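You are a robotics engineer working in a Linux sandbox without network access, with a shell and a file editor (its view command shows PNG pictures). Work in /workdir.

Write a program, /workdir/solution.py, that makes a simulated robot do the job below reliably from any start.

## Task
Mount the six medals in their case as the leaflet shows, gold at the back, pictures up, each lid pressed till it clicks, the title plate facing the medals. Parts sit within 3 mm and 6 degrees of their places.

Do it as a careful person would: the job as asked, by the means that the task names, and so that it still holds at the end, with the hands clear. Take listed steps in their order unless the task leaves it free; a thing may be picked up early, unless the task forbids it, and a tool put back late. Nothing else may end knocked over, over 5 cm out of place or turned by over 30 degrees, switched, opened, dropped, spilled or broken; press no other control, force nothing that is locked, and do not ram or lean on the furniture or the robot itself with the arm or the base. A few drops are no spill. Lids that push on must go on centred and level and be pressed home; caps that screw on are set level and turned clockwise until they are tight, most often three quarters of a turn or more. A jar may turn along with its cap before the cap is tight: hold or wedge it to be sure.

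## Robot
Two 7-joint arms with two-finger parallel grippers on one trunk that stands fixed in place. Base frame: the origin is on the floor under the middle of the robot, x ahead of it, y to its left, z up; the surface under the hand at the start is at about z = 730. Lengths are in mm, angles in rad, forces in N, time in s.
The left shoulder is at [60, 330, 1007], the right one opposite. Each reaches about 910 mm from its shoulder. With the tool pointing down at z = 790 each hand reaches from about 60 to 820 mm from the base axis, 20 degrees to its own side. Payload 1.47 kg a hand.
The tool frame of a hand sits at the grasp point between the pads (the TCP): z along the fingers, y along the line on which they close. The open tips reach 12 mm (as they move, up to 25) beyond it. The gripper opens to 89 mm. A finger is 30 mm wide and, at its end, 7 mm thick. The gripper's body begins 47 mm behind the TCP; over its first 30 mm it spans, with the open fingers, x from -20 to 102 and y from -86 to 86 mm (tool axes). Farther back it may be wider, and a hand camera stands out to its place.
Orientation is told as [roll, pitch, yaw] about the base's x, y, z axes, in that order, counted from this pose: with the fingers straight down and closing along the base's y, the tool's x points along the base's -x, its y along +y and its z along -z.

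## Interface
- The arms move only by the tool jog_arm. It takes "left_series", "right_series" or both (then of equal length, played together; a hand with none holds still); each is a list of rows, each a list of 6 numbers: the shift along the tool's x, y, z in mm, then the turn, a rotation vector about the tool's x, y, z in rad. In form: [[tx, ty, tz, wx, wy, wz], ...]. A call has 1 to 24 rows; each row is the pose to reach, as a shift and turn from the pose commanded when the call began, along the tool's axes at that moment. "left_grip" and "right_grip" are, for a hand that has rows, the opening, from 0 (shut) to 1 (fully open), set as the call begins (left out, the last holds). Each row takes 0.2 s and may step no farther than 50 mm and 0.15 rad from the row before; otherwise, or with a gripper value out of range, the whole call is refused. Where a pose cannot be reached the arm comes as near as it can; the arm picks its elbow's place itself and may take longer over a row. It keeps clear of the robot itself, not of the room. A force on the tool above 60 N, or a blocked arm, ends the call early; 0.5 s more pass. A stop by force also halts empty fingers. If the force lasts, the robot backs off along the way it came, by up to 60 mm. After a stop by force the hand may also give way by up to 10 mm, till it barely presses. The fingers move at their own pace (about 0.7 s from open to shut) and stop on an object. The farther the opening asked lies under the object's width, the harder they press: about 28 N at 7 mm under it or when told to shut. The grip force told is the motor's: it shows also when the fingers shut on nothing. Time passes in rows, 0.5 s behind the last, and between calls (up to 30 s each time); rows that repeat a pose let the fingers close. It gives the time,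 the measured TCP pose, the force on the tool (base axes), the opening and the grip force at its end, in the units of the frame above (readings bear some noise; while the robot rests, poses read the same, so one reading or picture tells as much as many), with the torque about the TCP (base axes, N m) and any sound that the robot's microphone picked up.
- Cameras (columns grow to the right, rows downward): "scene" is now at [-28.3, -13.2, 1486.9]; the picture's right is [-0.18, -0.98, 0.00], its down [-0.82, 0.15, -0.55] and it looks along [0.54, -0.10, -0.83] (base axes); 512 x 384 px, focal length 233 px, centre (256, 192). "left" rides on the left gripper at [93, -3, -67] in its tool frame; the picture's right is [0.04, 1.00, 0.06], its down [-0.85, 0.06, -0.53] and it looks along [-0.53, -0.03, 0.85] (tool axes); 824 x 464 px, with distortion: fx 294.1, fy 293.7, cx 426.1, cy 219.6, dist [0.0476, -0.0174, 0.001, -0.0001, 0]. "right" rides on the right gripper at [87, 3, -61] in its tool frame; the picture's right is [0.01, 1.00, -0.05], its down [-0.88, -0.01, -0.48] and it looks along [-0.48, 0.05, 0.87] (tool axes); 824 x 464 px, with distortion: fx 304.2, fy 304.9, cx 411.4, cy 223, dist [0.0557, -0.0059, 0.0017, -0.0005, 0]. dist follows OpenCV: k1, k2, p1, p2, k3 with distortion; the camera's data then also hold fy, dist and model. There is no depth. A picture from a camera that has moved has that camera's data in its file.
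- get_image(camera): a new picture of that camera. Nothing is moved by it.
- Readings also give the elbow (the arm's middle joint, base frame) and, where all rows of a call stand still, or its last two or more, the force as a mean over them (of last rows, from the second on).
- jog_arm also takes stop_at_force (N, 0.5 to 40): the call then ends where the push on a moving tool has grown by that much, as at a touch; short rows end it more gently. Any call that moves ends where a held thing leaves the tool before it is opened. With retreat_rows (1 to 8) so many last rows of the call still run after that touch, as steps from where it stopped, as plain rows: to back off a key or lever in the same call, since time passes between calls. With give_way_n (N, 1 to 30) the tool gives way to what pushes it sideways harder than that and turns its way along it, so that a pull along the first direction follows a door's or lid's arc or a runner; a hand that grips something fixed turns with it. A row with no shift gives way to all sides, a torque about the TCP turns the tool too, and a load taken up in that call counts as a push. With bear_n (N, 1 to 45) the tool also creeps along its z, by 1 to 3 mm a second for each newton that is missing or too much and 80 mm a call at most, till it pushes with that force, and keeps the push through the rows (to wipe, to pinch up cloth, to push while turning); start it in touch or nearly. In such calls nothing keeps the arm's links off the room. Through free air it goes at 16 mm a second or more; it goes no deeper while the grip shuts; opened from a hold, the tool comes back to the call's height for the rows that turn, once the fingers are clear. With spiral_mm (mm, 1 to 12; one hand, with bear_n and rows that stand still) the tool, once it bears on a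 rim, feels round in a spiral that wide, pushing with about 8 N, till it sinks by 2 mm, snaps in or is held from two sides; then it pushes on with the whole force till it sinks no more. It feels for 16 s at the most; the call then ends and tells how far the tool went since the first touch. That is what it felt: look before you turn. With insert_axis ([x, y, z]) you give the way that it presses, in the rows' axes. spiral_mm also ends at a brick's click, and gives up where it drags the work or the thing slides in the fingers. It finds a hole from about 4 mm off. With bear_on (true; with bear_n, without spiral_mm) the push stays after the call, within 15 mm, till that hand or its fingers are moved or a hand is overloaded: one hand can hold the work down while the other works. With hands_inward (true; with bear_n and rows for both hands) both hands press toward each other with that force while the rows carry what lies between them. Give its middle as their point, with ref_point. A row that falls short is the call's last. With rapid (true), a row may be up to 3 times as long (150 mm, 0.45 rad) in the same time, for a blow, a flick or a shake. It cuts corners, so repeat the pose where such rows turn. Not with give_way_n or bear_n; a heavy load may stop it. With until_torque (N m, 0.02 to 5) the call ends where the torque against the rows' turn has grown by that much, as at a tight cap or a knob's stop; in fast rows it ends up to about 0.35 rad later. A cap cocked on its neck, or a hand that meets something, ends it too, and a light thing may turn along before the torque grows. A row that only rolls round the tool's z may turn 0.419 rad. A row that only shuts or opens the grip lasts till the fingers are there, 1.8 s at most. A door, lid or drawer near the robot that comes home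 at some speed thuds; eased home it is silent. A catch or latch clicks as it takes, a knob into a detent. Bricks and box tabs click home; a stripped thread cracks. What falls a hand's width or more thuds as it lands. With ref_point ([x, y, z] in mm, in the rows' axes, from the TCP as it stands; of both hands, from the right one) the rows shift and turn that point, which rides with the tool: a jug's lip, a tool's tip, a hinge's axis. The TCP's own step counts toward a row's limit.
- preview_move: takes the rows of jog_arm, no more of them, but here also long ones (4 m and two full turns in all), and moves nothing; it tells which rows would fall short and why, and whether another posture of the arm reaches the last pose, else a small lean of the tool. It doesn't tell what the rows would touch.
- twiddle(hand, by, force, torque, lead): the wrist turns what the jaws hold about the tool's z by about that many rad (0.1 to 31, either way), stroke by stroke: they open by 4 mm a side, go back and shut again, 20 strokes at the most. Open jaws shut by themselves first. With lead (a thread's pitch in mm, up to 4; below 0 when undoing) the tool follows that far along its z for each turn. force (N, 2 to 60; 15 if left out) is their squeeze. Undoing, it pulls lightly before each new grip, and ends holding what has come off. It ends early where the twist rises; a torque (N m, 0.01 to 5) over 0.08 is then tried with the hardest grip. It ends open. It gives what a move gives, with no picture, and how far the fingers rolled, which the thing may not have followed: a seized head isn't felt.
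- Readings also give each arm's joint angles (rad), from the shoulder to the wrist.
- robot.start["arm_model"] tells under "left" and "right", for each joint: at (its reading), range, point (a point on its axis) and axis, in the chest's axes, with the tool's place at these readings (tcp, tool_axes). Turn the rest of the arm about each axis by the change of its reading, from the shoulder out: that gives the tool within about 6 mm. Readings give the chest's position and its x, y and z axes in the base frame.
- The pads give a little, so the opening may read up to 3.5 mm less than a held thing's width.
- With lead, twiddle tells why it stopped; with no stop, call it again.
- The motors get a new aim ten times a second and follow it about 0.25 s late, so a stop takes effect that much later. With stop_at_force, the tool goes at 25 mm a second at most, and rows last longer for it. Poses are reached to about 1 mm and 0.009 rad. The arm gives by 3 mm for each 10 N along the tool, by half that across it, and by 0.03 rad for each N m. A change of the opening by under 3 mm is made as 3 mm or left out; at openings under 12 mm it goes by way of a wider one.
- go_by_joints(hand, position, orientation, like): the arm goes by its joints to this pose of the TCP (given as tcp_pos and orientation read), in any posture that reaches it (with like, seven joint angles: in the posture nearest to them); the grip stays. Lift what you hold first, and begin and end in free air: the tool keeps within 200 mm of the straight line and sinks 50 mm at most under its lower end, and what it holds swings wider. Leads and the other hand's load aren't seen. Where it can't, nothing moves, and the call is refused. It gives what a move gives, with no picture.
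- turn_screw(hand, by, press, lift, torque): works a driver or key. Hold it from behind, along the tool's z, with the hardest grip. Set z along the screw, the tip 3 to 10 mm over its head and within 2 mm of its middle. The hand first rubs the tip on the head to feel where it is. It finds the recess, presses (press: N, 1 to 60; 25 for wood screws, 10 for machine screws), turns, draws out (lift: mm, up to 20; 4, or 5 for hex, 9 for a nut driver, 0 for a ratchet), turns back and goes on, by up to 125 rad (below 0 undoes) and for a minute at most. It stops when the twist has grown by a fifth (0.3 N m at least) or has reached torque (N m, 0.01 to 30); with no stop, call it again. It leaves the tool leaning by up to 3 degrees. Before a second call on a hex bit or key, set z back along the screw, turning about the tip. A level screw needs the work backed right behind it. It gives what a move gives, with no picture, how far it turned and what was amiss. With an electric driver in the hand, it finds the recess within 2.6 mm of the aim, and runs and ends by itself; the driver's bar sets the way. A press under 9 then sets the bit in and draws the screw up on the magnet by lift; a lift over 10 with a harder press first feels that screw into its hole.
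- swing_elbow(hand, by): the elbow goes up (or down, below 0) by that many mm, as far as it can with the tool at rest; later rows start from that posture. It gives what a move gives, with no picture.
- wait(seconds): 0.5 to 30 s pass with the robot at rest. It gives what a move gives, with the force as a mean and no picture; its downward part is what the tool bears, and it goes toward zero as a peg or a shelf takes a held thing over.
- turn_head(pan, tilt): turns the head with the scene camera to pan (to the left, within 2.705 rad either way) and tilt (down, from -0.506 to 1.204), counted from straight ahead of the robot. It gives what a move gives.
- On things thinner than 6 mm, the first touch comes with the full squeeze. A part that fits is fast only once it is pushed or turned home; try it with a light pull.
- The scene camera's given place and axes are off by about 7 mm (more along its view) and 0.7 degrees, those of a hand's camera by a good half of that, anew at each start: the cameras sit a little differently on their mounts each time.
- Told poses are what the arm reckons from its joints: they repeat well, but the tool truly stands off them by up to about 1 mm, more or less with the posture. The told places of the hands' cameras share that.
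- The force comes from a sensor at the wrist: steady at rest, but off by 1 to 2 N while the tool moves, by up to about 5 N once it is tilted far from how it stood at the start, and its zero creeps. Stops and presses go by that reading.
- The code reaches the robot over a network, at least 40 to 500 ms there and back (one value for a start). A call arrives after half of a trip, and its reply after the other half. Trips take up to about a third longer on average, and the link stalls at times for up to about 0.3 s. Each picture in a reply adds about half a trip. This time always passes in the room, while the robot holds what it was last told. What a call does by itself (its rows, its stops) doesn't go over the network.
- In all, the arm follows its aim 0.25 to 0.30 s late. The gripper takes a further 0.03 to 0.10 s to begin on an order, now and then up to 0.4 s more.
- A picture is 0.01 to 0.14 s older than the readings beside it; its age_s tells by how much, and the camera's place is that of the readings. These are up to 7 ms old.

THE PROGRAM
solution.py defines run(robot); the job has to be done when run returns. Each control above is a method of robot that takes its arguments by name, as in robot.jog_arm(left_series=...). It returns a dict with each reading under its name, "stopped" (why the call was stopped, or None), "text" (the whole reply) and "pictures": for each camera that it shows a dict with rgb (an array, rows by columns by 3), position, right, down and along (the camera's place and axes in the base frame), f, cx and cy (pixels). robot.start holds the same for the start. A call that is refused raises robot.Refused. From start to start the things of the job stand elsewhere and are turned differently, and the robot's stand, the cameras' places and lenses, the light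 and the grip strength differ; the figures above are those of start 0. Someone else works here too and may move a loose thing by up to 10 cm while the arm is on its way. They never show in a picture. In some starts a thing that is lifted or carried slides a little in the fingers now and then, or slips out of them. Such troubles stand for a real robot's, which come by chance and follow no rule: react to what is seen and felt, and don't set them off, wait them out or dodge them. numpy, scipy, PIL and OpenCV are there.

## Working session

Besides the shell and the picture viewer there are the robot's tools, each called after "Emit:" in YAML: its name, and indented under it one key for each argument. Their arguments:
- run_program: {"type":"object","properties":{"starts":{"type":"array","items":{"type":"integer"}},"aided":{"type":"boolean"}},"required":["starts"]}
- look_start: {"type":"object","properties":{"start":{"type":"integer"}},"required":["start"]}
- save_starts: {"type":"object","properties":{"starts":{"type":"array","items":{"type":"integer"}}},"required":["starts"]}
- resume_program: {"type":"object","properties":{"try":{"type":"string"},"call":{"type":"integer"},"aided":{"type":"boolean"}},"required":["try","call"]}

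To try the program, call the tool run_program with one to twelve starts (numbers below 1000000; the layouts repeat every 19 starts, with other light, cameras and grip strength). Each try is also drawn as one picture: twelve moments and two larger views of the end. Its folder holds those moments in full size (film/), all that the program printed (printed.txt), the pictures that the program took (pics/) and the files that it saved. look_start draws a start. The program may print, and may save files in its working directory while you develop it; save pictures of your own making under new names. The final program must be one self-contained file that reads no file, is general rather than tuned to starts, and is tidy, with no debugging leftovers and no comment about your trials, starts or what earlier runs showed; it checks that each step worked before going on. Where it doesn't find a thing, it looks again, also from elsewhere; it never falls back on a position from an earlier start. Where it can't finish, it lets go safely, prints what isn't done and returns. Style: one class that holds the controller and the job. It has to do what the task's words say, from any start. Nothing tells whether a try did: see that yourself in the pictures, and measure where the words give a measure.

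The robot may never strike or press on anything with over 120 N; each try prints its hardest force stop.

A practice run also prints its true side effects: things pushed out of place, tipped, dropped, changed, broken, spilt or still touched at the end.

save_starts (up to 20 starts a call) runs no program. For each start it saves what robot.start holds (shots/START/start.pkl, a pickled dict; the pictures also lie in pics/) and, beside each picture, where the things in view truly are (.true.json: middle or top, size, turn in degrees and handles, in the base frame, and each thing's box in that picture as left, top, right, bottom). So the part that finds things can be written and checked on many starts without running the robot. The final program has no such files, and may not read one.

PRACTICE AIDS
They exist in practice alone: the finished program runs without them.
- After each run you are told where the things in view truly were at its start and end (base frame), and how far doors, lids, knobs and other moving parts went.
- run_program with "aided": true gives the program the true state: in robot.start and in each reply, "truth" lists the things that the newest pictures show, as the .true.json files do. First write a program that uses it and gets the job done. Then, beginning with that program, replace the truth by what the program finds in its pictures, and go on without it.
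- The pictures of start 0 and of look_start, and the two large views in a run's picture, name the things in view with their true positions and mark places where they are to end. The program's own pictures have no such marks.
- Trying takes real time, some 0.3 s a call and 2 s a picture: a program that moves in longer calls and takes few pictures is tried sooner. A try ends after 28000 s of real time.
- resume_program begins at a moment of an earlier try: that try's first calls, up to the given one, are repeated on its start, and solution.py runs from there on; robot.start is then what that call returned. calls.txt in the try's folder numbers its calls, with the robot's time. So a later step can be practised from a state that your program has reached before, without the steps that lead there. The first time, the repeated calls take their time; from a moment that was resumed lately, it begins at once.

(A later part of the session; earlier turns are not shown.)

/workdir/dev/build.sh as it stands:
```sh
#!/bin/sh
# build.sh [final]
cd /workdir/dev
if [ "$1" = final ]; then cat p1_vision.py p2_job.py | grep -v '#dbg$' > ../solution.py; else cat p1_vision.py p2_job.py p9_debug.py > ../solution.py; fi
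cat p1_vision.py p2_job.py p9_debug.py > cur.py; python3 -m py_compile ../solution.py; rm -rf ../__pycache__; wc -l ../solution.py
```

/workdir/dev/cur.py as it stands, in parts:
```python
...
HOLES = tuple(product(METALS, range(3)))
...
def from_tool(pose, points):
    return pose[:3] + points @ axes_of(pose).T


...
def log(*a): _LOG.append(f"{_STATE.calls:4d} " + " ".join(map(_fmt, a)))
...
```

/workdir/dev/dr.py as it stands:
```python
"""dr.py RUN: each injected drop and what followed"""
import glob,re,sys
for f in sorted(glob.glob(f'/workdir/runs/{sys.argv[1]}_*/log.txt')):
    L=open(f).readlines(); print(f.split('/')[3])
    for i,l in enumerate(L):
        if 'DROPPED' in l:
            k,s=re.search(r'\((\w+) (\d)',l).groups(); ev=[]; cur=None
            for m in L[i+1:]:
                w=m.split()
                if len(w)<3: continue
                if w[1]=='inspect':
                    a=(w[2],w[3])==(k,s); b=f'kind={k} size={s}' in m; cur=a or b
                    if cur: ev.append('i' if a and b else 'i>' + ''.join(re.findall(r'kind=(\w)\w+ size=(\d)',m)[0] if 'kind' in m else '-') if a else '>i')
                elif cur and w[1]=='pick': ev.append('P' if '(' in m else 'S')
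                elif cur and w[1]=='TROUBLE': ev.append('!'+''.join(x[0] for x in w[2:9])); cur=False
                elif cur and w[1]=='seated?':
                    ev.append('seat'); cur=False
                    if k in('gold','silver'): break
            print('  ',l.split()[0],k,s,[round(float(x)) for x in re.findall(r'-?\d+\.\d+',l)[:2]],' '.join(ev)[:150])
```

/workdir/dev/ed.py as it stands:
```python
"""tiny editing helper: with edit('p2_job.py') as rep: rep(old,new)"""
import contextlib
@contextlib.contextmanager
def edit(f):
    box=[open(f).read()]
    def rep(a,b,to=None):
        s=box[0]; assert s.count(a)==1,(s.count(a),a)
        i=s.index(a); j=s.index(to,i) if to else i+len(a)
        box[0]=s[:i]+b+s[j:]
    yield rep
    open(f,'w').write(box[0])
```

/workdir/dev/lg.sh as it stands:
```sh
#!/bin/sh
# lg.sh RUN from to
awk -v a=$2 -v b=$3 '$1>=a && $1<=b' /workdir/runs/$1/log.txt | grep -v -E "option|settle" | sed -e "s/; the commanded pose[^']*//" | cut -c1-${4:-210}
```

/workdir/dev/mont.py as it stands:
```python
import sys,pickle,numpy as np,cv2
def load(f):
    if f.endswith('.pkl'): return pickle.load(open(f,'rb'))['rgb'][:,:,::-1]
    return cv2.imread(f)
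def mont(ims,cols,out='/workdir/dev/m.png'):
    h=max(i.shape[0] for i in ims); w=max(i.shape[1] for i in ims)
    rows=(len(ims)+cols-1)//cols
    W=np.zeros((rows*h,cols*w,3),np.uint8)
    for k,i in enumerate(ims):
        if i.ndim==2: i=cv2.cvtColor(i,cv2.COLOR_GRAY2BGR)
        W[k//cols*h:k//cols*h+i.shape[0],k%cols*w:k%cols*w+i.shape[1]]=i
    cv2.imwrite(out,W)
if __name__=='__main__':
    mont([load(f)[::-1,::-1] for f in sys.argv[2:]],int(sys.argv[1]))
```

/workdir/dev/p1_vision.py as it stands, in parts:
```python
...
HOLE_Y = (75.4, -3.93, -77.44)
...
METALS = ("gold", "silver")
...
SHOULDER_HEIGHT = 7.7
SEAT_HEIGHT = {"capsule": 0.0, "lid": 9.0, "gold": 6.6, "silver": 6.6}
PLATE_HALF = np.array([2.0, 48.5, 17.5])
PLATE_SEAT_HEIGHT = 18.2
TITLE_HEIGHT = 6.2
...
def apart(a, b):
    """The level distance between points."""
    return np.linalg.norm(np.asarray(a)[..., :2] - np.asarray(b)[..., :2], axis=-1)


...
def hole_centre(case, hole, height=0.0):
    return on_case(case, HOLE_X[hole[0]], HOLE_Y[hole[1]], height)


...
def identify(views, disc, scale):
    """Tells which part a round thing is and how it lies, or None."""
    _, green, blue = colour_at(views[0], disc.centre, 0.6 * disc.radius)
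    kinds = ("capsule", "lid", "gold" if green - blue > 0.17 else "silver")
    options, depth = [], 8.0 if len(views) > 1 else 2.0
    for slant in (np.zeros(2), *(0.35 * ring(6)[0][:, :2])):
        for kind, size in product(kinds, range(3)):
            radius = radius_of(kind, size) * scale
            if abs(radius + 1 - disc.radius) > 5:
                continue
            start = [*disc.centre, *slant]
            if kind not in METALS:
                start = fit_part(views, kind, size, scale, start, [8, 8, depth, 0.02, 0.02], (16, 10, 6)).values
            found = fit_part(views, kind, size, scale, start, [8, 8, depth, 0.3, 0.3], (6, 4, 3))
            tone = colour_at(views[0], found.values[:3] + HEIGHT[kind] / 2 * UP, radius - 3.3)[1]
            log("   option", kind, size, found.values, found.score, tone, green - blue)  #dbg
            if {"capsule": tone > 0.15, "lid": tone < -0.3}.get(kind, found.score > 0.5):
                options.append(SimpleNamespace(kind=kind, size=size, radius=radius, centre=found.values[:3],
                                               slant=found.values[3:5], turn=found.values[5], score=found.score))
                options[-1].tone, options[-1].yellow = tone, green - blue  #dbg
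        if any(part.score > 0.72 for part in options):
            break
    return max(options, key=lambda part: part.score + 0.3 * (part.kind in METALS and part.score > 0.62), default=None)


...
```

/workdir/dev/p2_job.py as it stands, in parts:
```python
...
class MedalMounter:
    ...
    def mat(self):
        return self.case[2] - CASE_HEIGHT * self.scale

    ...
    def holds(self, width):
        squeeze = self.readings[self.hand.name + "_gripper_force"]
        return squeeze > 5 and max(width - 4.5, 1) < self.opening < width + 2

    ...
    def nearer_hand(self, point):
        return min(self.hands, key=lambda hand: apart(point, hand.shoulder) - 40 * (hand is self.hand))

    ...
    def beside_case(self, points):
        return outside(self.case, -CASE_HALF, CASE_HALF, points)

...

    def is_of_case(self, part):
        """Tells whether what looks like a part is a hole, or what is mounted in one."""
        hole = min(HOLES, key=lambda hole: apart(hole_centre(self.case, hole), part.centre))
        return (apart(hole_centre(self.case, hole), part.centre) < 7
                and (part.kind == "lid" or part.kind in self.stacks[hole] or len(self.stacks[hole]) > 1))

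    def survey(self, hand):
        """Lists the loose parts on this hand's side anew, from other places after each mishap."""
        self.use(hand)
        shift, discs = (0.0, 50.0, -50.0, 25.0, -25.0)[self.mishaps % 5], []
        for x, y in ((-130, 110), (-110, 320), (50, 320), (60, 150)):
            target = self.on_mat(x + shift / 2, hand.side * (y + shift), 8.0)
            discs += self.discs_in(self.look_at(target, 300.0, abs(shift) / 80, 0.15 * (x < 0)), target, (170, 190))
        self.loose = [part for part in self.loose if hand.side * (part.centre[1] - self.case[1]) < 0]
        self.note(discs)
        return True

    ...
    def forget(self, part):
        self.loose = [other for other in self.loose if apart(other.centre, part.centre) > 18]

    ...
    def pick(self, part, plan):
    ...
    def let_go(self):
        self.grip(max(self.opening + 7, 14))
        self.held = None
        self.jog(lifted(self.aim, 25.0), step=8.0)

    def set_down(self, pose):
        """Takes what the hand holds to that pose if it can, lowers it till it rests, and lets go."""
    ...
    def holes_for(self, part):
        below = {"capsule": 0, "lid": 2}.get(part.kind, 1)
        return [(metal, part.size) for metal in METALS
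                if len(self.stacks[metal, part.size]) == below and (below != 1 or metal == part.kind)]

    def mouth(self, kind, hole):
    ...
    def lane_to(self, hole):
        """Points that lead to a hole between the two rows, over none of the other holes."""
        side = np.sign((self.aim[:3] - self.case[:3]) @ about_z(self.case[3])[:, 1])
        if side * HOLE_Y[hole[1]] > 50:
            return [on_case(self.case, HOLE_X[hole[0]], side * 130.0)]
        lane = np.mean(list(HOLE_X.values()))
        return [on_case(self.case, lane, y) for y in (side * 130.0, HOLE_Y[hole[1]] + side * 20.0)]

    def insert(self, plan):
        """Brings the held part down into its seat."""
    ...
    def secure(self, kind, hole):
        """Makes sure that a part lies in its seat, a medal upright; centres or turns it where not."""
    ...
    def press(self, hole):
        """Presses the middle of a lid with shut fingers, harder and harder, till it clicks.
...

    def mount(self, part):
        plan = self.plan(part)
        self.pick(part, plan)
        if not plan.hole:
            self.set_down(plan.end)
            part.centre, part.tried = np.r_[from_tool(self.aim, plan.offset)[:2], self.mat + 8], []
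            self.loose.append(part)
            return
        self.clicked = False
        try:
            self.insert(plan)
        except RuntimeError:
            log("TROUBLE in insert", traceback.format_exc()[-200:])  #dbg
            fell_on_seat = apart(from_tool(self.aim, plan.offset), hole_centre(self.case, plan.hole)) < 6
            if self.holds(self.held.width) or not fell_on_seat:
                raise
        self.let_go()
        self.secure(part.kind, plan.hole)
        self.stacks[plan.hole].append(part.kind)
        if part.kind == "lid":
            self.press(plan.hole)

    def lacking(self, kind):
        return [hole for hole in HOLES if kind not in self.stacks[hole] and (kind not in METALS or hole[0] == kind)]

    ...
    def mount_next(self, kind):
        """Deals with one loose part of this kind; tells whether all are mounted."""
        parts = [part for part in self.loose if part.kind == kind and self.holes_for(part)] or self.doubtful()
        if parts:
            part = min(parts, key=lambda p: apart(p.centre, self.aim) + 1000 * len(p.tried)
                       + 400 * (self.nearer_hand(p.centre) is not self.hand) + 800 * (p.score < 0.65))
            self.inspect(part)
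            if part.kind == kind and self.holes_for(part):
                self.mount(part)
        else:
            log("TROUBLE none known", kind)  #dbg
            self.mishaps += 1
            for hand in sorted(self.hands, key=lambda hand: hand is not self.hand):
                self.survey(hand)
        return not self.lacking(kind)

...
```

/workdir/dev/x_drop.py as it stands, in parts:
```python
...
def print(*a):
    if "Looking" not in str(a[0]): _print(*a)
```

```bash
cd /workdir/dev && python3 dr.py 015 && grep -n "DROPPED" ../runs/015_start139/log.txt
```

```text
015_start104
   99 capsule 0 [-12, -78] i P seat i P seat
   288 gold 1 [-73, 166] i S i P seat
   350 gold 0 [25, 131] i>l2 !apwnwih i>l2 !apwnwih i>- !apwnwih i>- !apwnwih i>- !apwnwih i>l2 i>- !apwnwih i>l2 !apwnwih
   409 gold 2 [-49, 136] 
015_start116
   101 capsule 0 [24, 99] i P seat i P seat >i !apwnwih >i !apwnwih >i !apwnwih
   260 gold 1 [-11, 43] i S !tfdngho i S !tfdngho i S !tfdncdb i S !tfdngho i P !tfdncdb i S !tfdncdb i P !tfdncdb i S !tfdngho i S !tfdncdb i S !tfdncdb i S i P seat
   304 gold 0 [24, 99] i>c0 !apwnwih i>c0 !apwnwih i>c0 !apwnwih
   328 gold 2 [-33, 172] i P seat
015_start118
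   101 capsule 0 [-115, 206] i P seat >i S i P seat >i !apwnwih
   264 gold 1 [-11, -104] i P seat
   311 gold 0 [-11, -130] i S i P seat
   385 gold 2 [28, -104] i>- !apwnwih
015_start128
   99 capsule 2 [23, -156] i P seat i>l2 !apwnwih i P seat
   274 gold 1 [-11, -103] i S i P seat
   335 gold 0 [-63, -202] i S i P seat
   396 gold 2 [-105, -341] i S !apwoor i P seat
   472 silver 1 [-12, 16] i P !tfdncdb i P !tfdncdb i P !tfdncdb i S !tfdncdb i S i P seat
   514 silver 0 [-66, 167] i P seat
   558 silver 2 [-72, 256] i P seat
   697 lid 0 [-8, 177] i P seat i P seat
   748 lid 2 [-12, 76] i S i P seat i P seat
015_start133
   99 capsule 0 [-11, 29] i P seat i P seat
   242 gold 1 [-76, -171] i P seat
   286 gold 2 [-12, -191] i P seat
   331 gold 0 [25, 75] 
   349 silver 1 [-94, 184] i S i P seat
   415 silver 2 [-11, 50] i P !tfdncdb i P !tfdncdb i S !tfdncdb i P !tfdncdb i S !tfdncdb i S !tfdncdb i P !tfdncdb i S !tfdncdb i S !tfdncdb i S !tfdncdb i S !tfdncdb i S !tf
   463 silver 0 [-68, -207] i P seat
015_start134
   99 capsule 2 [8, -213] i P seat i P seat
   261 gold 1 [25, -4] 
   279 gold 0 [-12, 29] i P !tfdngho i P !tfdngho i P !tfdngho i P seat
   323 gold 2 [-33, -228] i P seat
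   427 silver 1 [-87, 177] i P seat
   470 silver 0 [-55, 144] i S i P seat
   531 silver 2 [-12, 50] i S !tfdncdb i S i P seat
   610 lid 2 [-12, 104] i P !tfdncdb i P seat
   655 lid 0 [7, 66] i P !iis i P !iis i P !iis i P !iis i P !iis i P !iis i P !iis i P !iis i P !iis i P !iis i P !iis i P !iis i P !iio i P !iis i P !iis i P !iis i P !i
015_start138
   99 capsule 1 [-46, -278] i P seat i P seat >i !apwnwih >i !apwnwih
   241 gold 1 [-88, -176] i S !apwnlwi i S i P seat
   282 gold 0 [25, 73] 
   300 gold 2 [-23, -200] 
015_start139
   99 capsule 2 [24, -100] i P seat i P seat
   263 gold 1 [-53, -149] i S i P seat
   324 gold 0 [-59, -195] i S i P seat
   386 gold 2 [-75, -283] i P seat
   432 silver 1 [-53, 151] i S i P seat
   493 silver 0 [-47, 99] i S i P seat
   554 silver 2 [-103, 333] i S !tfdngho i S !tfdngho i S !tfdngho i S !tfdngho i S !tfdngho i S i P seat
   718 lid 2 [-11, 125] i>- !apwnwih i P seat i S !apwnlwi i S !apwnlwi i S i S i S i S !apwnlwi i S !apwnlwi i S !apwnlwi i S i S i S !apwnlwi i S i S i S i S
   757 lid 0 [-11, -125] i S i P seat i P seat
971:  99 DROPPED (capsule 2) [24.19 -99.80 57.61]
1318: 263 DROPPED (gold 1) [-53.04 -149.01 57.57]
1540: 324 DROPPED (gold 0) [-59.07 -194.94 57.57]
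1714: 386 DROPPED (gold 2) [-75.09 -283.10 57.62]
1799: 432 DROPPED (silver 1) [-53.23 150.90 57.48]
1962: 493 DROPPED (silver 0) [-46.59 98.75 57.75]
2139: 554 DROPPED (silver 2) [-103.13 333.36 57.59]
2391: 718 DROPPED (lid 2) [-11.15 125.08 57.54]
2655: 757 DROPPED (lid 0) [-11.18 -125.15 57.61]
```

```bash
cd /workdir/dev && ./lg.sh 015_start139 716 745 200 | grep -v "<" | head -40; ./lg.sh 015_start139 880 960 230 | grep -E "inspect|pick|TRUE" | head -20
```

```text
 718 DROPPED (lid 2) [-11.15 125.08 57.54]
 718 TROUBLE dropped 
 723   parked left [-2.028, 0.873, 2.283, 2.225, -0.62, 1.576, -2.07]
 725   case [0.63 -0.09 0.10 0.000 0.000 -0.000 0.002] 0.80
 727  disc [570.86 75.84 773.94] 26.94 0.98 (capsule 0 0.84) -38.84
 727  disc [570.86 0.84 773.94] 24.05 0.98 (capsule 1 0.76) -39.22
 727  disc [603.86 163.84 757.30] 21.16 0.98 (lid 2 0.62) 46.00
 727  disc [641.86 75.84 773.94] 27.90 0.98 (capsule 0 0.71) -41.81
 727  disc [638.86 0.84 773.94] 24.05 0.98 (capsule 1 0.68) -65.94
 727  disc [507.86 186.84 757.30] 13.47 0.78 None 68.51
 727  disc [507.86 265.84 757.30] 13.47 0.68 None 147.51
 731 inspect lid 2 [563.95 323.62 754.27] -> None
 731 TROUBLE a part was not where it had been seen 
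 736   parked left [-2.019, 0.866, 2.279, 2.22, -0.62, 1.58, -2.068]
 738   case [-0.05 -0.48 0.79 -0.000 0.000 -0.001 0.000] 0.71
 740  disc [507.81 266.02 758.09] 12.51 0.81 None 148.14
 740  disc [508.81 189.02 758.09] 11.54 0.83 None 71.15
 740  disc [508.81 345.02 758.09] 12.51 0.77 None 227.15
 742   parked left [-2.026, 0.874, 2.281, 2.225, -0.62, 1.574, -2.073]
 885       TRUE medium capsule [572.0, -1.0, 767.0] -92.00 0
 890 inspect lid 2 [623.20 -346.90 754.59] -> {kind=lid size=2 radius=18.47 centre=[623.76 -347.02 753.55] slant=[0.01 0.01] turn=0.00 score=0.96 tone=-0.91 yellow=-0.21}
 893 pick right [623.76 -347.02 774.32 -0.360 0.000 0.000] pitch -0.00 yaw -0.01 cost 0.11 0.00 (gold 2) shift [0.10 -0.14 -0.02] 0.97
 910       TRUE small capsule [643.0, -72.0, 767.0] 172.00 0
 917 inspect lid 2 [603.08 163.57 756.27] -> {kind=lid size=2 radius=18.47 centre=[606.72 166.41 751.01] slant=[0.05 -0.22] turn=0.00 score=0.58 tone=-1.48 yellow=-0.21}
 922 pick left [602.34 165.53 770.26 0.199 -0.228 0.000] pitch 0.00 yaw 0.14 cost 0.61 0.03 [589.35 170.43 774.11] shift [1.32 0.70 0.02] 0.37
 935 inspect lid 2 [606.72 166.41 751.01] -> {kind=lid size=2 radius=18.47 centre=[607.19 167.24 749.94] slant=[0.14 -0.20] turn=0.00 score=0.59 tone=-1.74 yellow=-0.15}
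 940 pick left [603.27 164.56 769.12 0.601 -0.243 0.000] pitch 0.00 yaw 0.15 cost 1.82 1.06 [589.35 170.43 773.18] shift [2.52 2.68 0.02] 0.40
 953 inspect lid 2 [607.19 167.24 749.94] -> {kind=lid size=2 radius=18.47 centre=[606.23 166.38 749.14] slant=[0.00 0.00] turn=0.00 score=0.66 tone=-1.63 yellow=-0.15}
 958 pick left [606.14 159.36 769.54 1.559 0.079 0.000] pitch 0.08 yaw 0.15 cost 2902.81 2901.81 [594.41 169.41 774.42] shift [-0.16 -0.36 0.01] 0.52
```

```bash
cd /workdir/dev && python3 kv.py 015_start139 -c 890 917 935 953 958 980 1000 1030
```

```text
(no output)
```

View /workdir/dev/m.png

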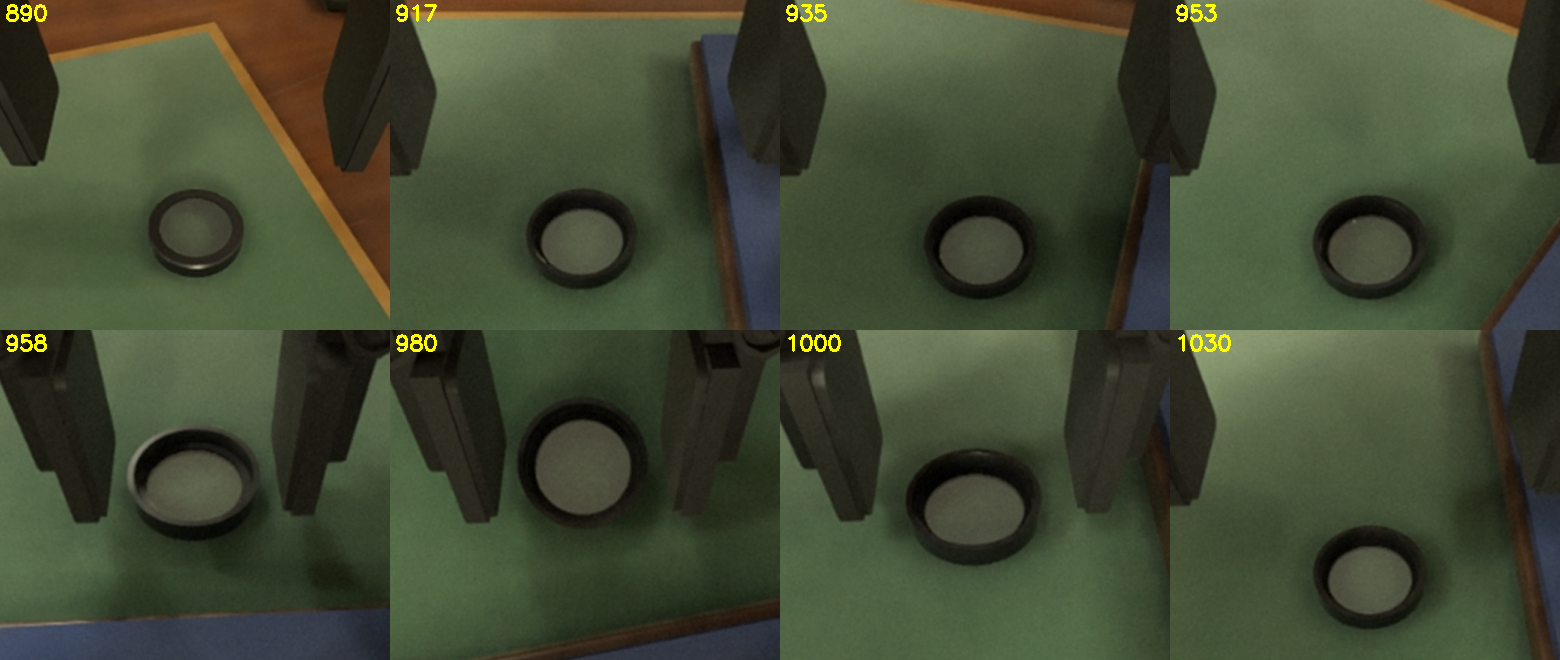

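```bash
cd /workdir/dev; grep -h -o -E "<jog_arm> \['[^']{0,60}" ../runs/01[0-5]_*/log.txt | sed -E 's/[0-9.]+/N/g' | sort | uniq -c | sort -rn | head -12; for f in ../runs/00[89]_*/log.txt ../runs/01[0-5]_*/log.txt; do grep -n -E "left the|leaves|slipped|no longer held|lost" $f | grep -v TROUBLE | cut -c1-150 | sed "s|^|$(basename $(dirname $f)) |"; done | head -40
```

```text
    216 <jog_arm> ['heard: snap
      7 <jog_arm> ['left hand out of reach, approached as far as the arm can: ro
      6 <jog_arm> ['stopped in row N (right hand): the held thing left the tool;
      6 <jog_arm> ['right hand out of reach, approached as far as the arm can: r
      4 <jog_arm> ['stopped in row N (left hand): the held thing left the tool; 
      2 <jog_arm> ['stopped in row N (right hand): the held thing left the tool
      1 <jog_arm> ['stopped in row N (left hand): the held thing left the tool;
008_start1 414: 384       <jog_arm> ['stopped in row 6 (left hand): the held thing left the tool; the commanded pose is now the measured one']
008_start1 440: 418       <jog_arm> ['stopped in row 4 (right hand): the held thing left the tool; the commanded pose is now the measured one']
008_start1 467: 447       <jog_arm> ['stopped in row 5 (right hand): the held thing left the tool; the commanded pose is now the measured one']
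008_start1 493: 478       <jog_arm> ['stopped in row 5 (right hand): the held thing left the tool; the commanded pose is now the measured one']
008_start1 545: 536       <jog_arm> ['stopped in row 3 (right hand): the held thing left the tool; the commanded pose is now the measured one']
008_start7 587: 444       <jog_arm> ['stopped in row 6 (right hand): the held thing left the tool; the commanded pose is now the measured one']
008_start7 611: 471       <jog_arm> ['stopped in row 6 (right hand): the held thing left the tool; the commanded pose is now the measured one']
008_start7 685: 532       <jog_arm> ['stops so far: 1, the hardest at 61 N', 'stopped in row 6 (left hand): the held thing left the tool; the commanded pose is n
008_start7 735: 563       <jog_arm> ['stops so far: 1, the hardest at 61 N', 'stopped in row 6 (left hand): the held thing left the tool; the commanded pose is n
008_start7 786: 594       <jog_arm> ['stops so far: 1, the hardest at 61 N', 'stopped in row 6 (left hand): the held thing left the tool; the commanded pose is n
009_start10 514: 295       <jog_arm> ['stopped in row 4 (right hand): the held thing left the tool; the commanded pose is now the measured one']
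009_start10 557: 346       <jog_arm> ['stopped in row 5 (left hand): the held thing left the tool; the commanded pose is now the measured one']
009_start10 571: 366       <jog_arm> ['stopped in row 6 (right hand): the held thing left the tool; the commanded pose is now the measured one']
009_start6 288: 171       <jog_arm> ['stopped in row 3 (left hand): the held thing left the tool; the commanded pose is now the measured one']
010_start11 1305: 436       <jog_arm> ['stopped in row 9 (right hand): the held thing left the tool; the commanded pose is now the measured one']
010_start11 1309:RuntimeError: stopped in row 9 (right hand): the held thing left the tool; the commanded pose is now the measured one
010_start14 1003: 153       <jog_arm> ['stopped in row 15 (left hand): the held thing left the tool; the commanded pose is now the measured one']
010_start14 1007:RuntimeError: stopped in row 15 (left hand): the held thing left the tool; the commanded pose is now the measured one
010_start18 1614: 425       <jog_arm> ['stopped in row 8 (left hand): the held thing left the tool; the commanded pose is now the measured one']
010_start18 1617:RuntimeError: stopped in row 8 (left hand): the held thing left the tool; the commanded pose is now the measured one
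011_start104 1346: 449       <jog_arm> ['stopped in row 4 (right hand): the held thing left the tool; the commanded pose is now the measured one']
011_start104 1350:RuntimeError: stopped in row 4 (right hand): the held thing left the tool; the commanded pose is now the measured one
011_start41 1054:  75       <jog_arm> ['stopped in row 18 (right hand): the held thing left the tool; the commanded pose is now the measured one']
011_start41 1058:RuntimeError: stopped in row 18 (right hand): the held thing left the tool; the commanded pose is now the measured one
011_start43 1080: 188       <jog_arm> ['stopped in row 1 (left hand): the held thing left the tool; the commanded pose is now the measured one']
011_start43 1083:RuntimeError: stopped in row 1 (left hand): the held thing left the tool; the commanded pose is now the measured one
011_start43 1348: 489       <jog_arm> ['stopped in row 8 (right hand): the held thing left the tool; the commanded pose is now the measured one']
011_start43 1351:RuntimeError: stopped in row 8 (right hand): the held thing left the tool; the commanded pose is now the measured one
011_start63 1118: 128       <jog_arm> ['stopped in row 8 (left hand): the held thing left the tool; the commanded pose is now the measured one']
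011_start63 1122:RuntimeError: stopped in row 8 (left hand): the held thing left the tool; the commanded pose is now the measured one
012_start123 957: 392       <jog_arm> ['stopped in row 8 (right hand): the held thing left the tool; the commanded pose is now the measured one']
012_start123 960:RuntimeError: stopped in row 8 (right hand): the held thing left the tool; the commanded pose is now the measured one
012_start126 1162: 424       <jog_arm> ['stopped in row 5 (right hand): the held thing left the tool; the commanded pose is now the measured one']
012_start126 1165:RuntimeError: stopped in row 5 (right hand): the held thing left the tool; the commanded pose is now the measured one
015_start134 2064: 451       <jog_arm> ['stopped in row 4 (left hand): the held thing left the tool; the commanded pose is now the measured one']
015_start134 3151: 882       <jog_arm> ['stopped in row 13 (right hand): the held thing left the tool; the commanded pose is now the measured one']
015_start134 3589:1307       <jog_arm> ['stopped in row 1 (right hand): the held thing left the tool; the commanded pose is now the measured one']
015_start134 3592:RuntimeError: stopped in row 1 (right hand): the held thing left the tool; the commanded pose is now the measured one
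```

```bash
cd /workdir/dev && awk '$1>=655 && $1<=668' ../runs/015_start134/log.txt | grep -v "<" | grep -E "DROP|disc|TRUE|option lid 0" | cut -c1-150 | head -40
```

```text
 655 DROPPED (lid 0) [6.88 65.67 56.71]
 664    option lid 0 [516.38 64.78 764.44 -0.021 -0.201 0.000] 0.52 0.32 -0.25
 664  disc [511.68 63.10 766.05] 28.15 0.98 (capsule 0 0.94) -40.46
 664    option lid 0 [509.25 -13.32 768.75 -0.016 -0.004 0.000] 0.67 -0.42 -0.24
 664  disc [509.68 -16.90 766.05] 25.13 0.98 (capsule 1 0.79) -41.54
 664    option lid 0 [566.81 44.88 767.47 0.116 -0.159 0.000] 0.87 -0.78 -0.37
 664  disc [568.68 44.10 766.05] 28.15 0.89 (lid 0 0.87) -59.95
 664    option lid 0 [579.81 -15.62 767.64 -0.080 -0.056 0.000] 0.65 -0.48 0.72
 664  disc [584.68 -19.90 766.05] 24.13 0.96 (capsule 1 0.73) -64.35
 664  disc [506.68 -88.90 766.05] 21.11 0.94 (capsule 2 0.73) -41.31
 664    option lid 0 [578.56 58.34 766.22 -0.078 0.022 0.000] 0.49 -0.08 0.51
 664  disc [584.68 60.10 766.05] 28.15 0.76 (capsule 0 0.74) -43.35
 664  disc [576.68 -95.90 766.05] 19.10 0.54 (silver 2 0.85) -41.73
```

```bash
cd /workdir/dev && cp p1_vision.py p1_v013.bak && cp p2_job.py p2_v013.bak && python3 - <<'E'
from ed import edit
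with edit('p1_vision.py') as rep:
    rep('''SEAT_HEIGHT = {"capsule": 0.0, "lid": 9.0, "gold": 6.6, "silver": 6.6}
''','''SEAT_HEIGHT = {"capsule": 0.0, "lid": 9.0, "gold": 6.6, "silver": 6.6}
PARTS_BELOW = {"capsule": 0, "lid": 2, "gold": 1, "silver": 1}
''')
    rep('''            if abs(radius + 1 - disc.radius) > 5:
''','''            if not -4 <= disc.radius - radius <= (8.5 if kind in METALS else 6):
''')
with edit('p2_job.py') as rep:
    rep('''        return (apart(hole_centre(self.case, hole), part.centre) < 7
                and (part.kind == "lid" or part.kind in self.stacks[hole] or len(self.stacks[hole]) > 1))
''','''        return apart(hole_centre(self.case, hole), part.centre) < 7 and len(self.stacks[hole]) != PARTS_BELOW[part.kind]
''')
    rep('''        below = {"capsule": 0, "lid": 2}.get(part.kind, 1)
        return [(metal, part.size) for metal in METALS
                if len(self.stacks[metal, part.size]) == below and (below != 1 or metal == part.kind)]
''','''        return [hole for hole in self.lacking(part.kind)
                if hole[1] == part.size and len(self.stacks[hole]) == PARTS_BELOW[part.kind]]
''')
    rep('''HOLE_X[hole[0]], side * 130.0)]''','''HOLE_X[hole[0]], side * 150.0)]''')
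    rep('''for y in (side * 130.0, HOLE_Y''','''for y in (side * 150.0, HOLE_Y''')
E
./lg.sh 015_start134 440 456 200 | grep -v TRUE; ./lg.sh 015_start133 415 470 220 | grep -E "inspect|pick|felt|gripped|TROUBLE|TRUE.*silver"
```

```text
 440 inspect silver 1 [477.54 163.77 746.46] -> {kind=silver size=1 radius=17.39 centre=[478.64 164.06 743.77] slant=[-0.02 -0.00] turn=0.16 score=0.89 tone=-0.12 yellow=-0.24}
 443 pick left [478.64 164.06 763.92 0.033 0.000 0.000] pitch -0.00 yaw -0.17 cost 0.19 0.00 (silver 1) shift [0.17 -0.09 -0.26] 0.79
 445   felt -0.01 0.00 0.15 1261.10 [-2.046, -0.4, 2.449, 2.302, 0.473, 0.572, -3.068]
 447   gripped -0.18 27.60 [-0.50 -0.90 2.90] [-0.31 0.54 0.91]
 450   held [0.37 0.04 0.42] [-0.01 0.04 -0.01] 0.68
 450   case [-0.76 0.18 0.20 0.000 0.000 -0.000 -0.000] 0.87
 451       <jog_arm> ['stopped in row 4 (left hand): the held thing left the tool']
 451   landed silver (silver 1) [-0.12 -0.33 -4.32] tips 3.61 [0.40 -0.60 0.40]
 452   landed silver (silver 1) [-0.12 -0.03 -0.92] tips 0.24 [-0.20 -0.50 1.50]
 455   seated? silver (silver 1) [1.02 -0.48 -0.63] [-0.00 0.01 -0.06] 0.90
 415 TROUBLE dropped 
 430 inspect silver 2 [496.17 -98.26 763.00] -> {kind=silver size=2 radius=13.34 centre=[497.31 -98.46 760.80] slant=[0.02 0.00] turn=-0.05 score=0.93 tone=-0.19 yellow=-0.21}
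 435 pick left [497.31 -98.46 781.44 -0.045 0.000 0.000] pitch -0.00 yaw -0.05 cost 11.42 9.93 (silver 2) shift [-0.14 0.50 -0.08] 0.84
 436   felt 7.91 0.00 8.17 1161.10 [0.138, 0.902, 0.859, 1.552, -0.754, 1.04, -1.986]
 436 TROUBLE the fingers did not come down beside a part 
 451 inspect silver 0 [373.21 -416.04 750.08] -> {kind=silver size=0 radius=20.97 centre=[372.67 -416.20 752.78] slant=[0.00 0.01] turn=0.31 score=0.93 tone=0.25 yellow=-0.21}
 455 pick right [372.67 -416.20 772.30 -5.799 0.000 0.000] pitch -0.00 yaw 0.12 cost 1.95 0.00 (silver 0) shift [0.11 0.01 -0.14] 0.87
 457   felt 0.39 8.53 0.14 1300.90 [-2.527, 0.017, 2.251, 2.773, -0.044, 0.377, 2.423]
 459   gripped -0.34 21.80 [-0.10 0.70 -0.90] [-0.06 0.38 -0.03]
 460       TRUE large silver medal [372.0, -415.0, 781.0] -73.00 0
 461       TRUE large silver medal [426.0, -351.0, 796.0] 85.00 0
 462       TRUE large silver medal [426.0, -351.0, 744.0] 86.00 0
 463 TROUBLE dropped 
```

```bash
cd /workdir/dev && ./lg.sh 015_start139 554 660 200 | grep -E "inspect|pick|felt|gripped|TRUE.*silver" | sed -e 's/tone=.*//' | cut -c1-190
```

```text
 567 inspect silver 2 [522.80 340.96 755.65] -> {kind=silver size=2 radius=12.94 centre=[522.89 341.17 755.99] slant=[0.15 0.40] turn=2.94 score=0.86 
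 571 pick left [537.89 339.11 772.59 2.994 -0.344 0.000] pitch 0.08 yaw 0.05 cost 4.66 2.41 [498.94 187.74 781.40] shift [-2.26 0.05 -0.39] 0.94
 575       TRUE small silver medal [521.0, 337.0, 756.0] 76.00 23
 575   gripped -9.08 0.70 [1.40 -1.60 2.50] [0.63 0.26 0.88]
 588 inspect silver 2 [522.89 341.17 755.99] -> {kind=silver size=2 radius=12.94 centre=[522.03 337.61 755.90] slant=[0.27 0.30] turn=2.93 score=0.89 
 592 pick left [528.06 332.13 774.96 5.546 0.404 0.000] pitch 0.00 yaw 2.62 cost 5.53 0.73 [506.34 266.95 781.51] shift [-0.35 -1.30 0.07] 0.91
 596       TRUE small silver medal [524.0, 340.0, 758.0] 81.00 29
 596   gripped -8.68 2.40 [-1.10 -0.40 4.90] [0.91 -0.43 1.96]
 609 inspect silver 2 [522.03 337.61 755.90] -> {kind=silver size=2 radius=12.94 centre=[523.00 339.56 757.55] slant=[0.15 0.39] turn=2.93 score=0.86 
 613 pick left [537.65 337.49 774.46 2.991 -0.324 0.000] pitch 0.08 yaw 0.05 cost 6.81 4.66 [498.94 187.70 781.05] shift [1.23 0.36 -0.86] 0.93
 617   gripped -9.08 0.50 [1.10 2.00 2.20] [-0.02 0.17 0.86]
 630 inspect silver 2 [523.00 339.56 757.55] -> {kind=silver size=2 radius=12.94 centre=[522.76 335.66 756.89] slant=[0.19 0.31] turn=2.86 score=0.88 
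 634 pick left [528.07 330.62 776.28 5.542 0.361 0.000] pitch 0.00 yaw 2.68 cost 8.90 4.32 [506.34 266.95 780.54] shift [0.03 0.41 -0.16] 0.91
 638       TRUE small silver medal [526.0, 339.0, 756.0] 75.00 23
 638   gripped -9.08 0.00 [0.30 -0.70 4.60] [1.36 -1.01 2.56]
 651 inspect silver 2 [522.76 335.66 756.89] -> {kind=silver size=2 radius=12.94 centre=[526.04 339.05 756.69] slant=[0.16 0.34] turn=2.86 score=0.83 
 654 pick left [533.28 337.47 776.05 2.909 -0.365 0.000] pitch 0.00 yaw 0.05 cost 8.75 6.77 [505.89 188.06 781.46] shift [0.07 -0.03 -0.38] 0.94
 658   gripped -8.18 1.90 [0.90 1.40 5.20] [1.25 0.87 2.54]
 660       TRUE small silver medal [525.0, 337.0, 756.0] 73.00 19
```

```bash
cd /workdir/dev && python3 - <<'E'
from ed import edit
with edit('p2_job.py') as rep:
    rep('''    def mount(self, part):
''','''    def deliver(self, part):
        """Carries a part to a hole, which it names, or else to a better place on the mat."""
        plan = self.plan(part)
        self.pick(part, plan)
        if not plan.hole:
            self.set_down(plan.end)
            part.centre, part.tried = np.r_[from_tool(self.aim, plan.offset)[:2], self.mat + 8], []
            self.loose.append(part)
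            return None
        try:
            self.insert(plan)
        except RuntimeError:
            log("TROUBLE in insert", traceback.format_exc()[-200:])  #dbg
            fell_on_seat = apart(from_tool(self.aim, plan.offset), hole_centre(self.case, plan.hole)) < 6
            if self.holds(self.held.width) or not fell_on_seat:
                raise
        self.let_go()
        return plan.hole

    def mount(self, part):
        self.clicked = False
        hole = self.hole_under(part)
        if hole in self.holes_for(part) and not part.tried:
            self.forget(part)
        else:
            hole = self.deliver(part)
        if hole:
            self.secure(part.kind, hole)
            self.stacks[hole].append(part.kind)
            if part.kind == "lid":
                self.press(hole)

''','    def lacking(self')
    rep('''    def is_of_case(self, part):
''','''    def hole_under(self, part):
        return next((hole for hole in HOLES if apart(hole_centre(self.case, hole), part.centre) < 7), None)

    def is_of_case(self, part):
        """Tells whether what looks like a part is a hole, or what is mounted in one."""
        hole = self.hole_under(part)
        return bool(hole) and len(self.stacks[hole]) != PARTS_BELOW[part.kind]

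''','    def survey(self')
    rep('''            part = min(parts, key=lambda p: apart(p.centre, self.aim) + 1000 * len(p.tried)
                       + 400 * (self.nearer_hand(p.centre) is not self.hand) + 800 * (p.score < 0.65))
''','''            part = min(parts, key=lambda p: apart(p.centre, self.aim) + 1000 * len(p.tried) + 800 * (p.score < 0.65)
                       + 400 * (self.nearer_hand(p.centre) is not self.hand) + 5000 * (self.beside_case(p.centre) > 0))
''')
E
grep -n "part.tried" p2_job.py
```

```text
278:                part.tried, part.inspected = [], False
379:                        + 20 * abs(across) + sum(2 * np.cos(yaw - tried) ** 8 for tried in part.tried))
447:            part.tried.append(0.0)
463:        part.tried.append(plan.pose[3])
626:            part.centre, part.tried = np.r_[from_tool(self.aim, plan.offset)[:2], self.mat + 8], []
642:        if hole in self.holes_for(part) and not part.tried:
```

```bash
cd /workdir/dev && python3 - <<'E'
from ed import edit
with edit('p2_job.py') as rep:
    rep('''        if hole in self.holes_for(part) and not part.tried:
''','''        if part.tried or hole not in self.holes_for(part):
            hole = self.deliver(part)
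        if hole:
            part.tried.append(self.aim[3])
            self.secure(part.kind, hole)
            self.forget(part)
''','            self.stacks[hole].append')
E
./build.sh; python3 - <<'E'
tried=set(range(19))|{39,40,41,43,45,48,51,52,56,63,104,116,117,118,122,123,125,126,128,129,131,133,134,138,139}
print([(s,s%19) for s in range(190,209)])
E
```

```text
1690 ../solution.py
[(190, 0), (191, 1), (192, 2), (193, 3), (194, 4), (195, 5), (196, 6), (197, 7), (198, 8), (199, 9), (200, 10), (201, 11), (202, 12), (203, 13), (204, 14), (205, 15), (206, 16), (207, 17), (208, 18)]
```

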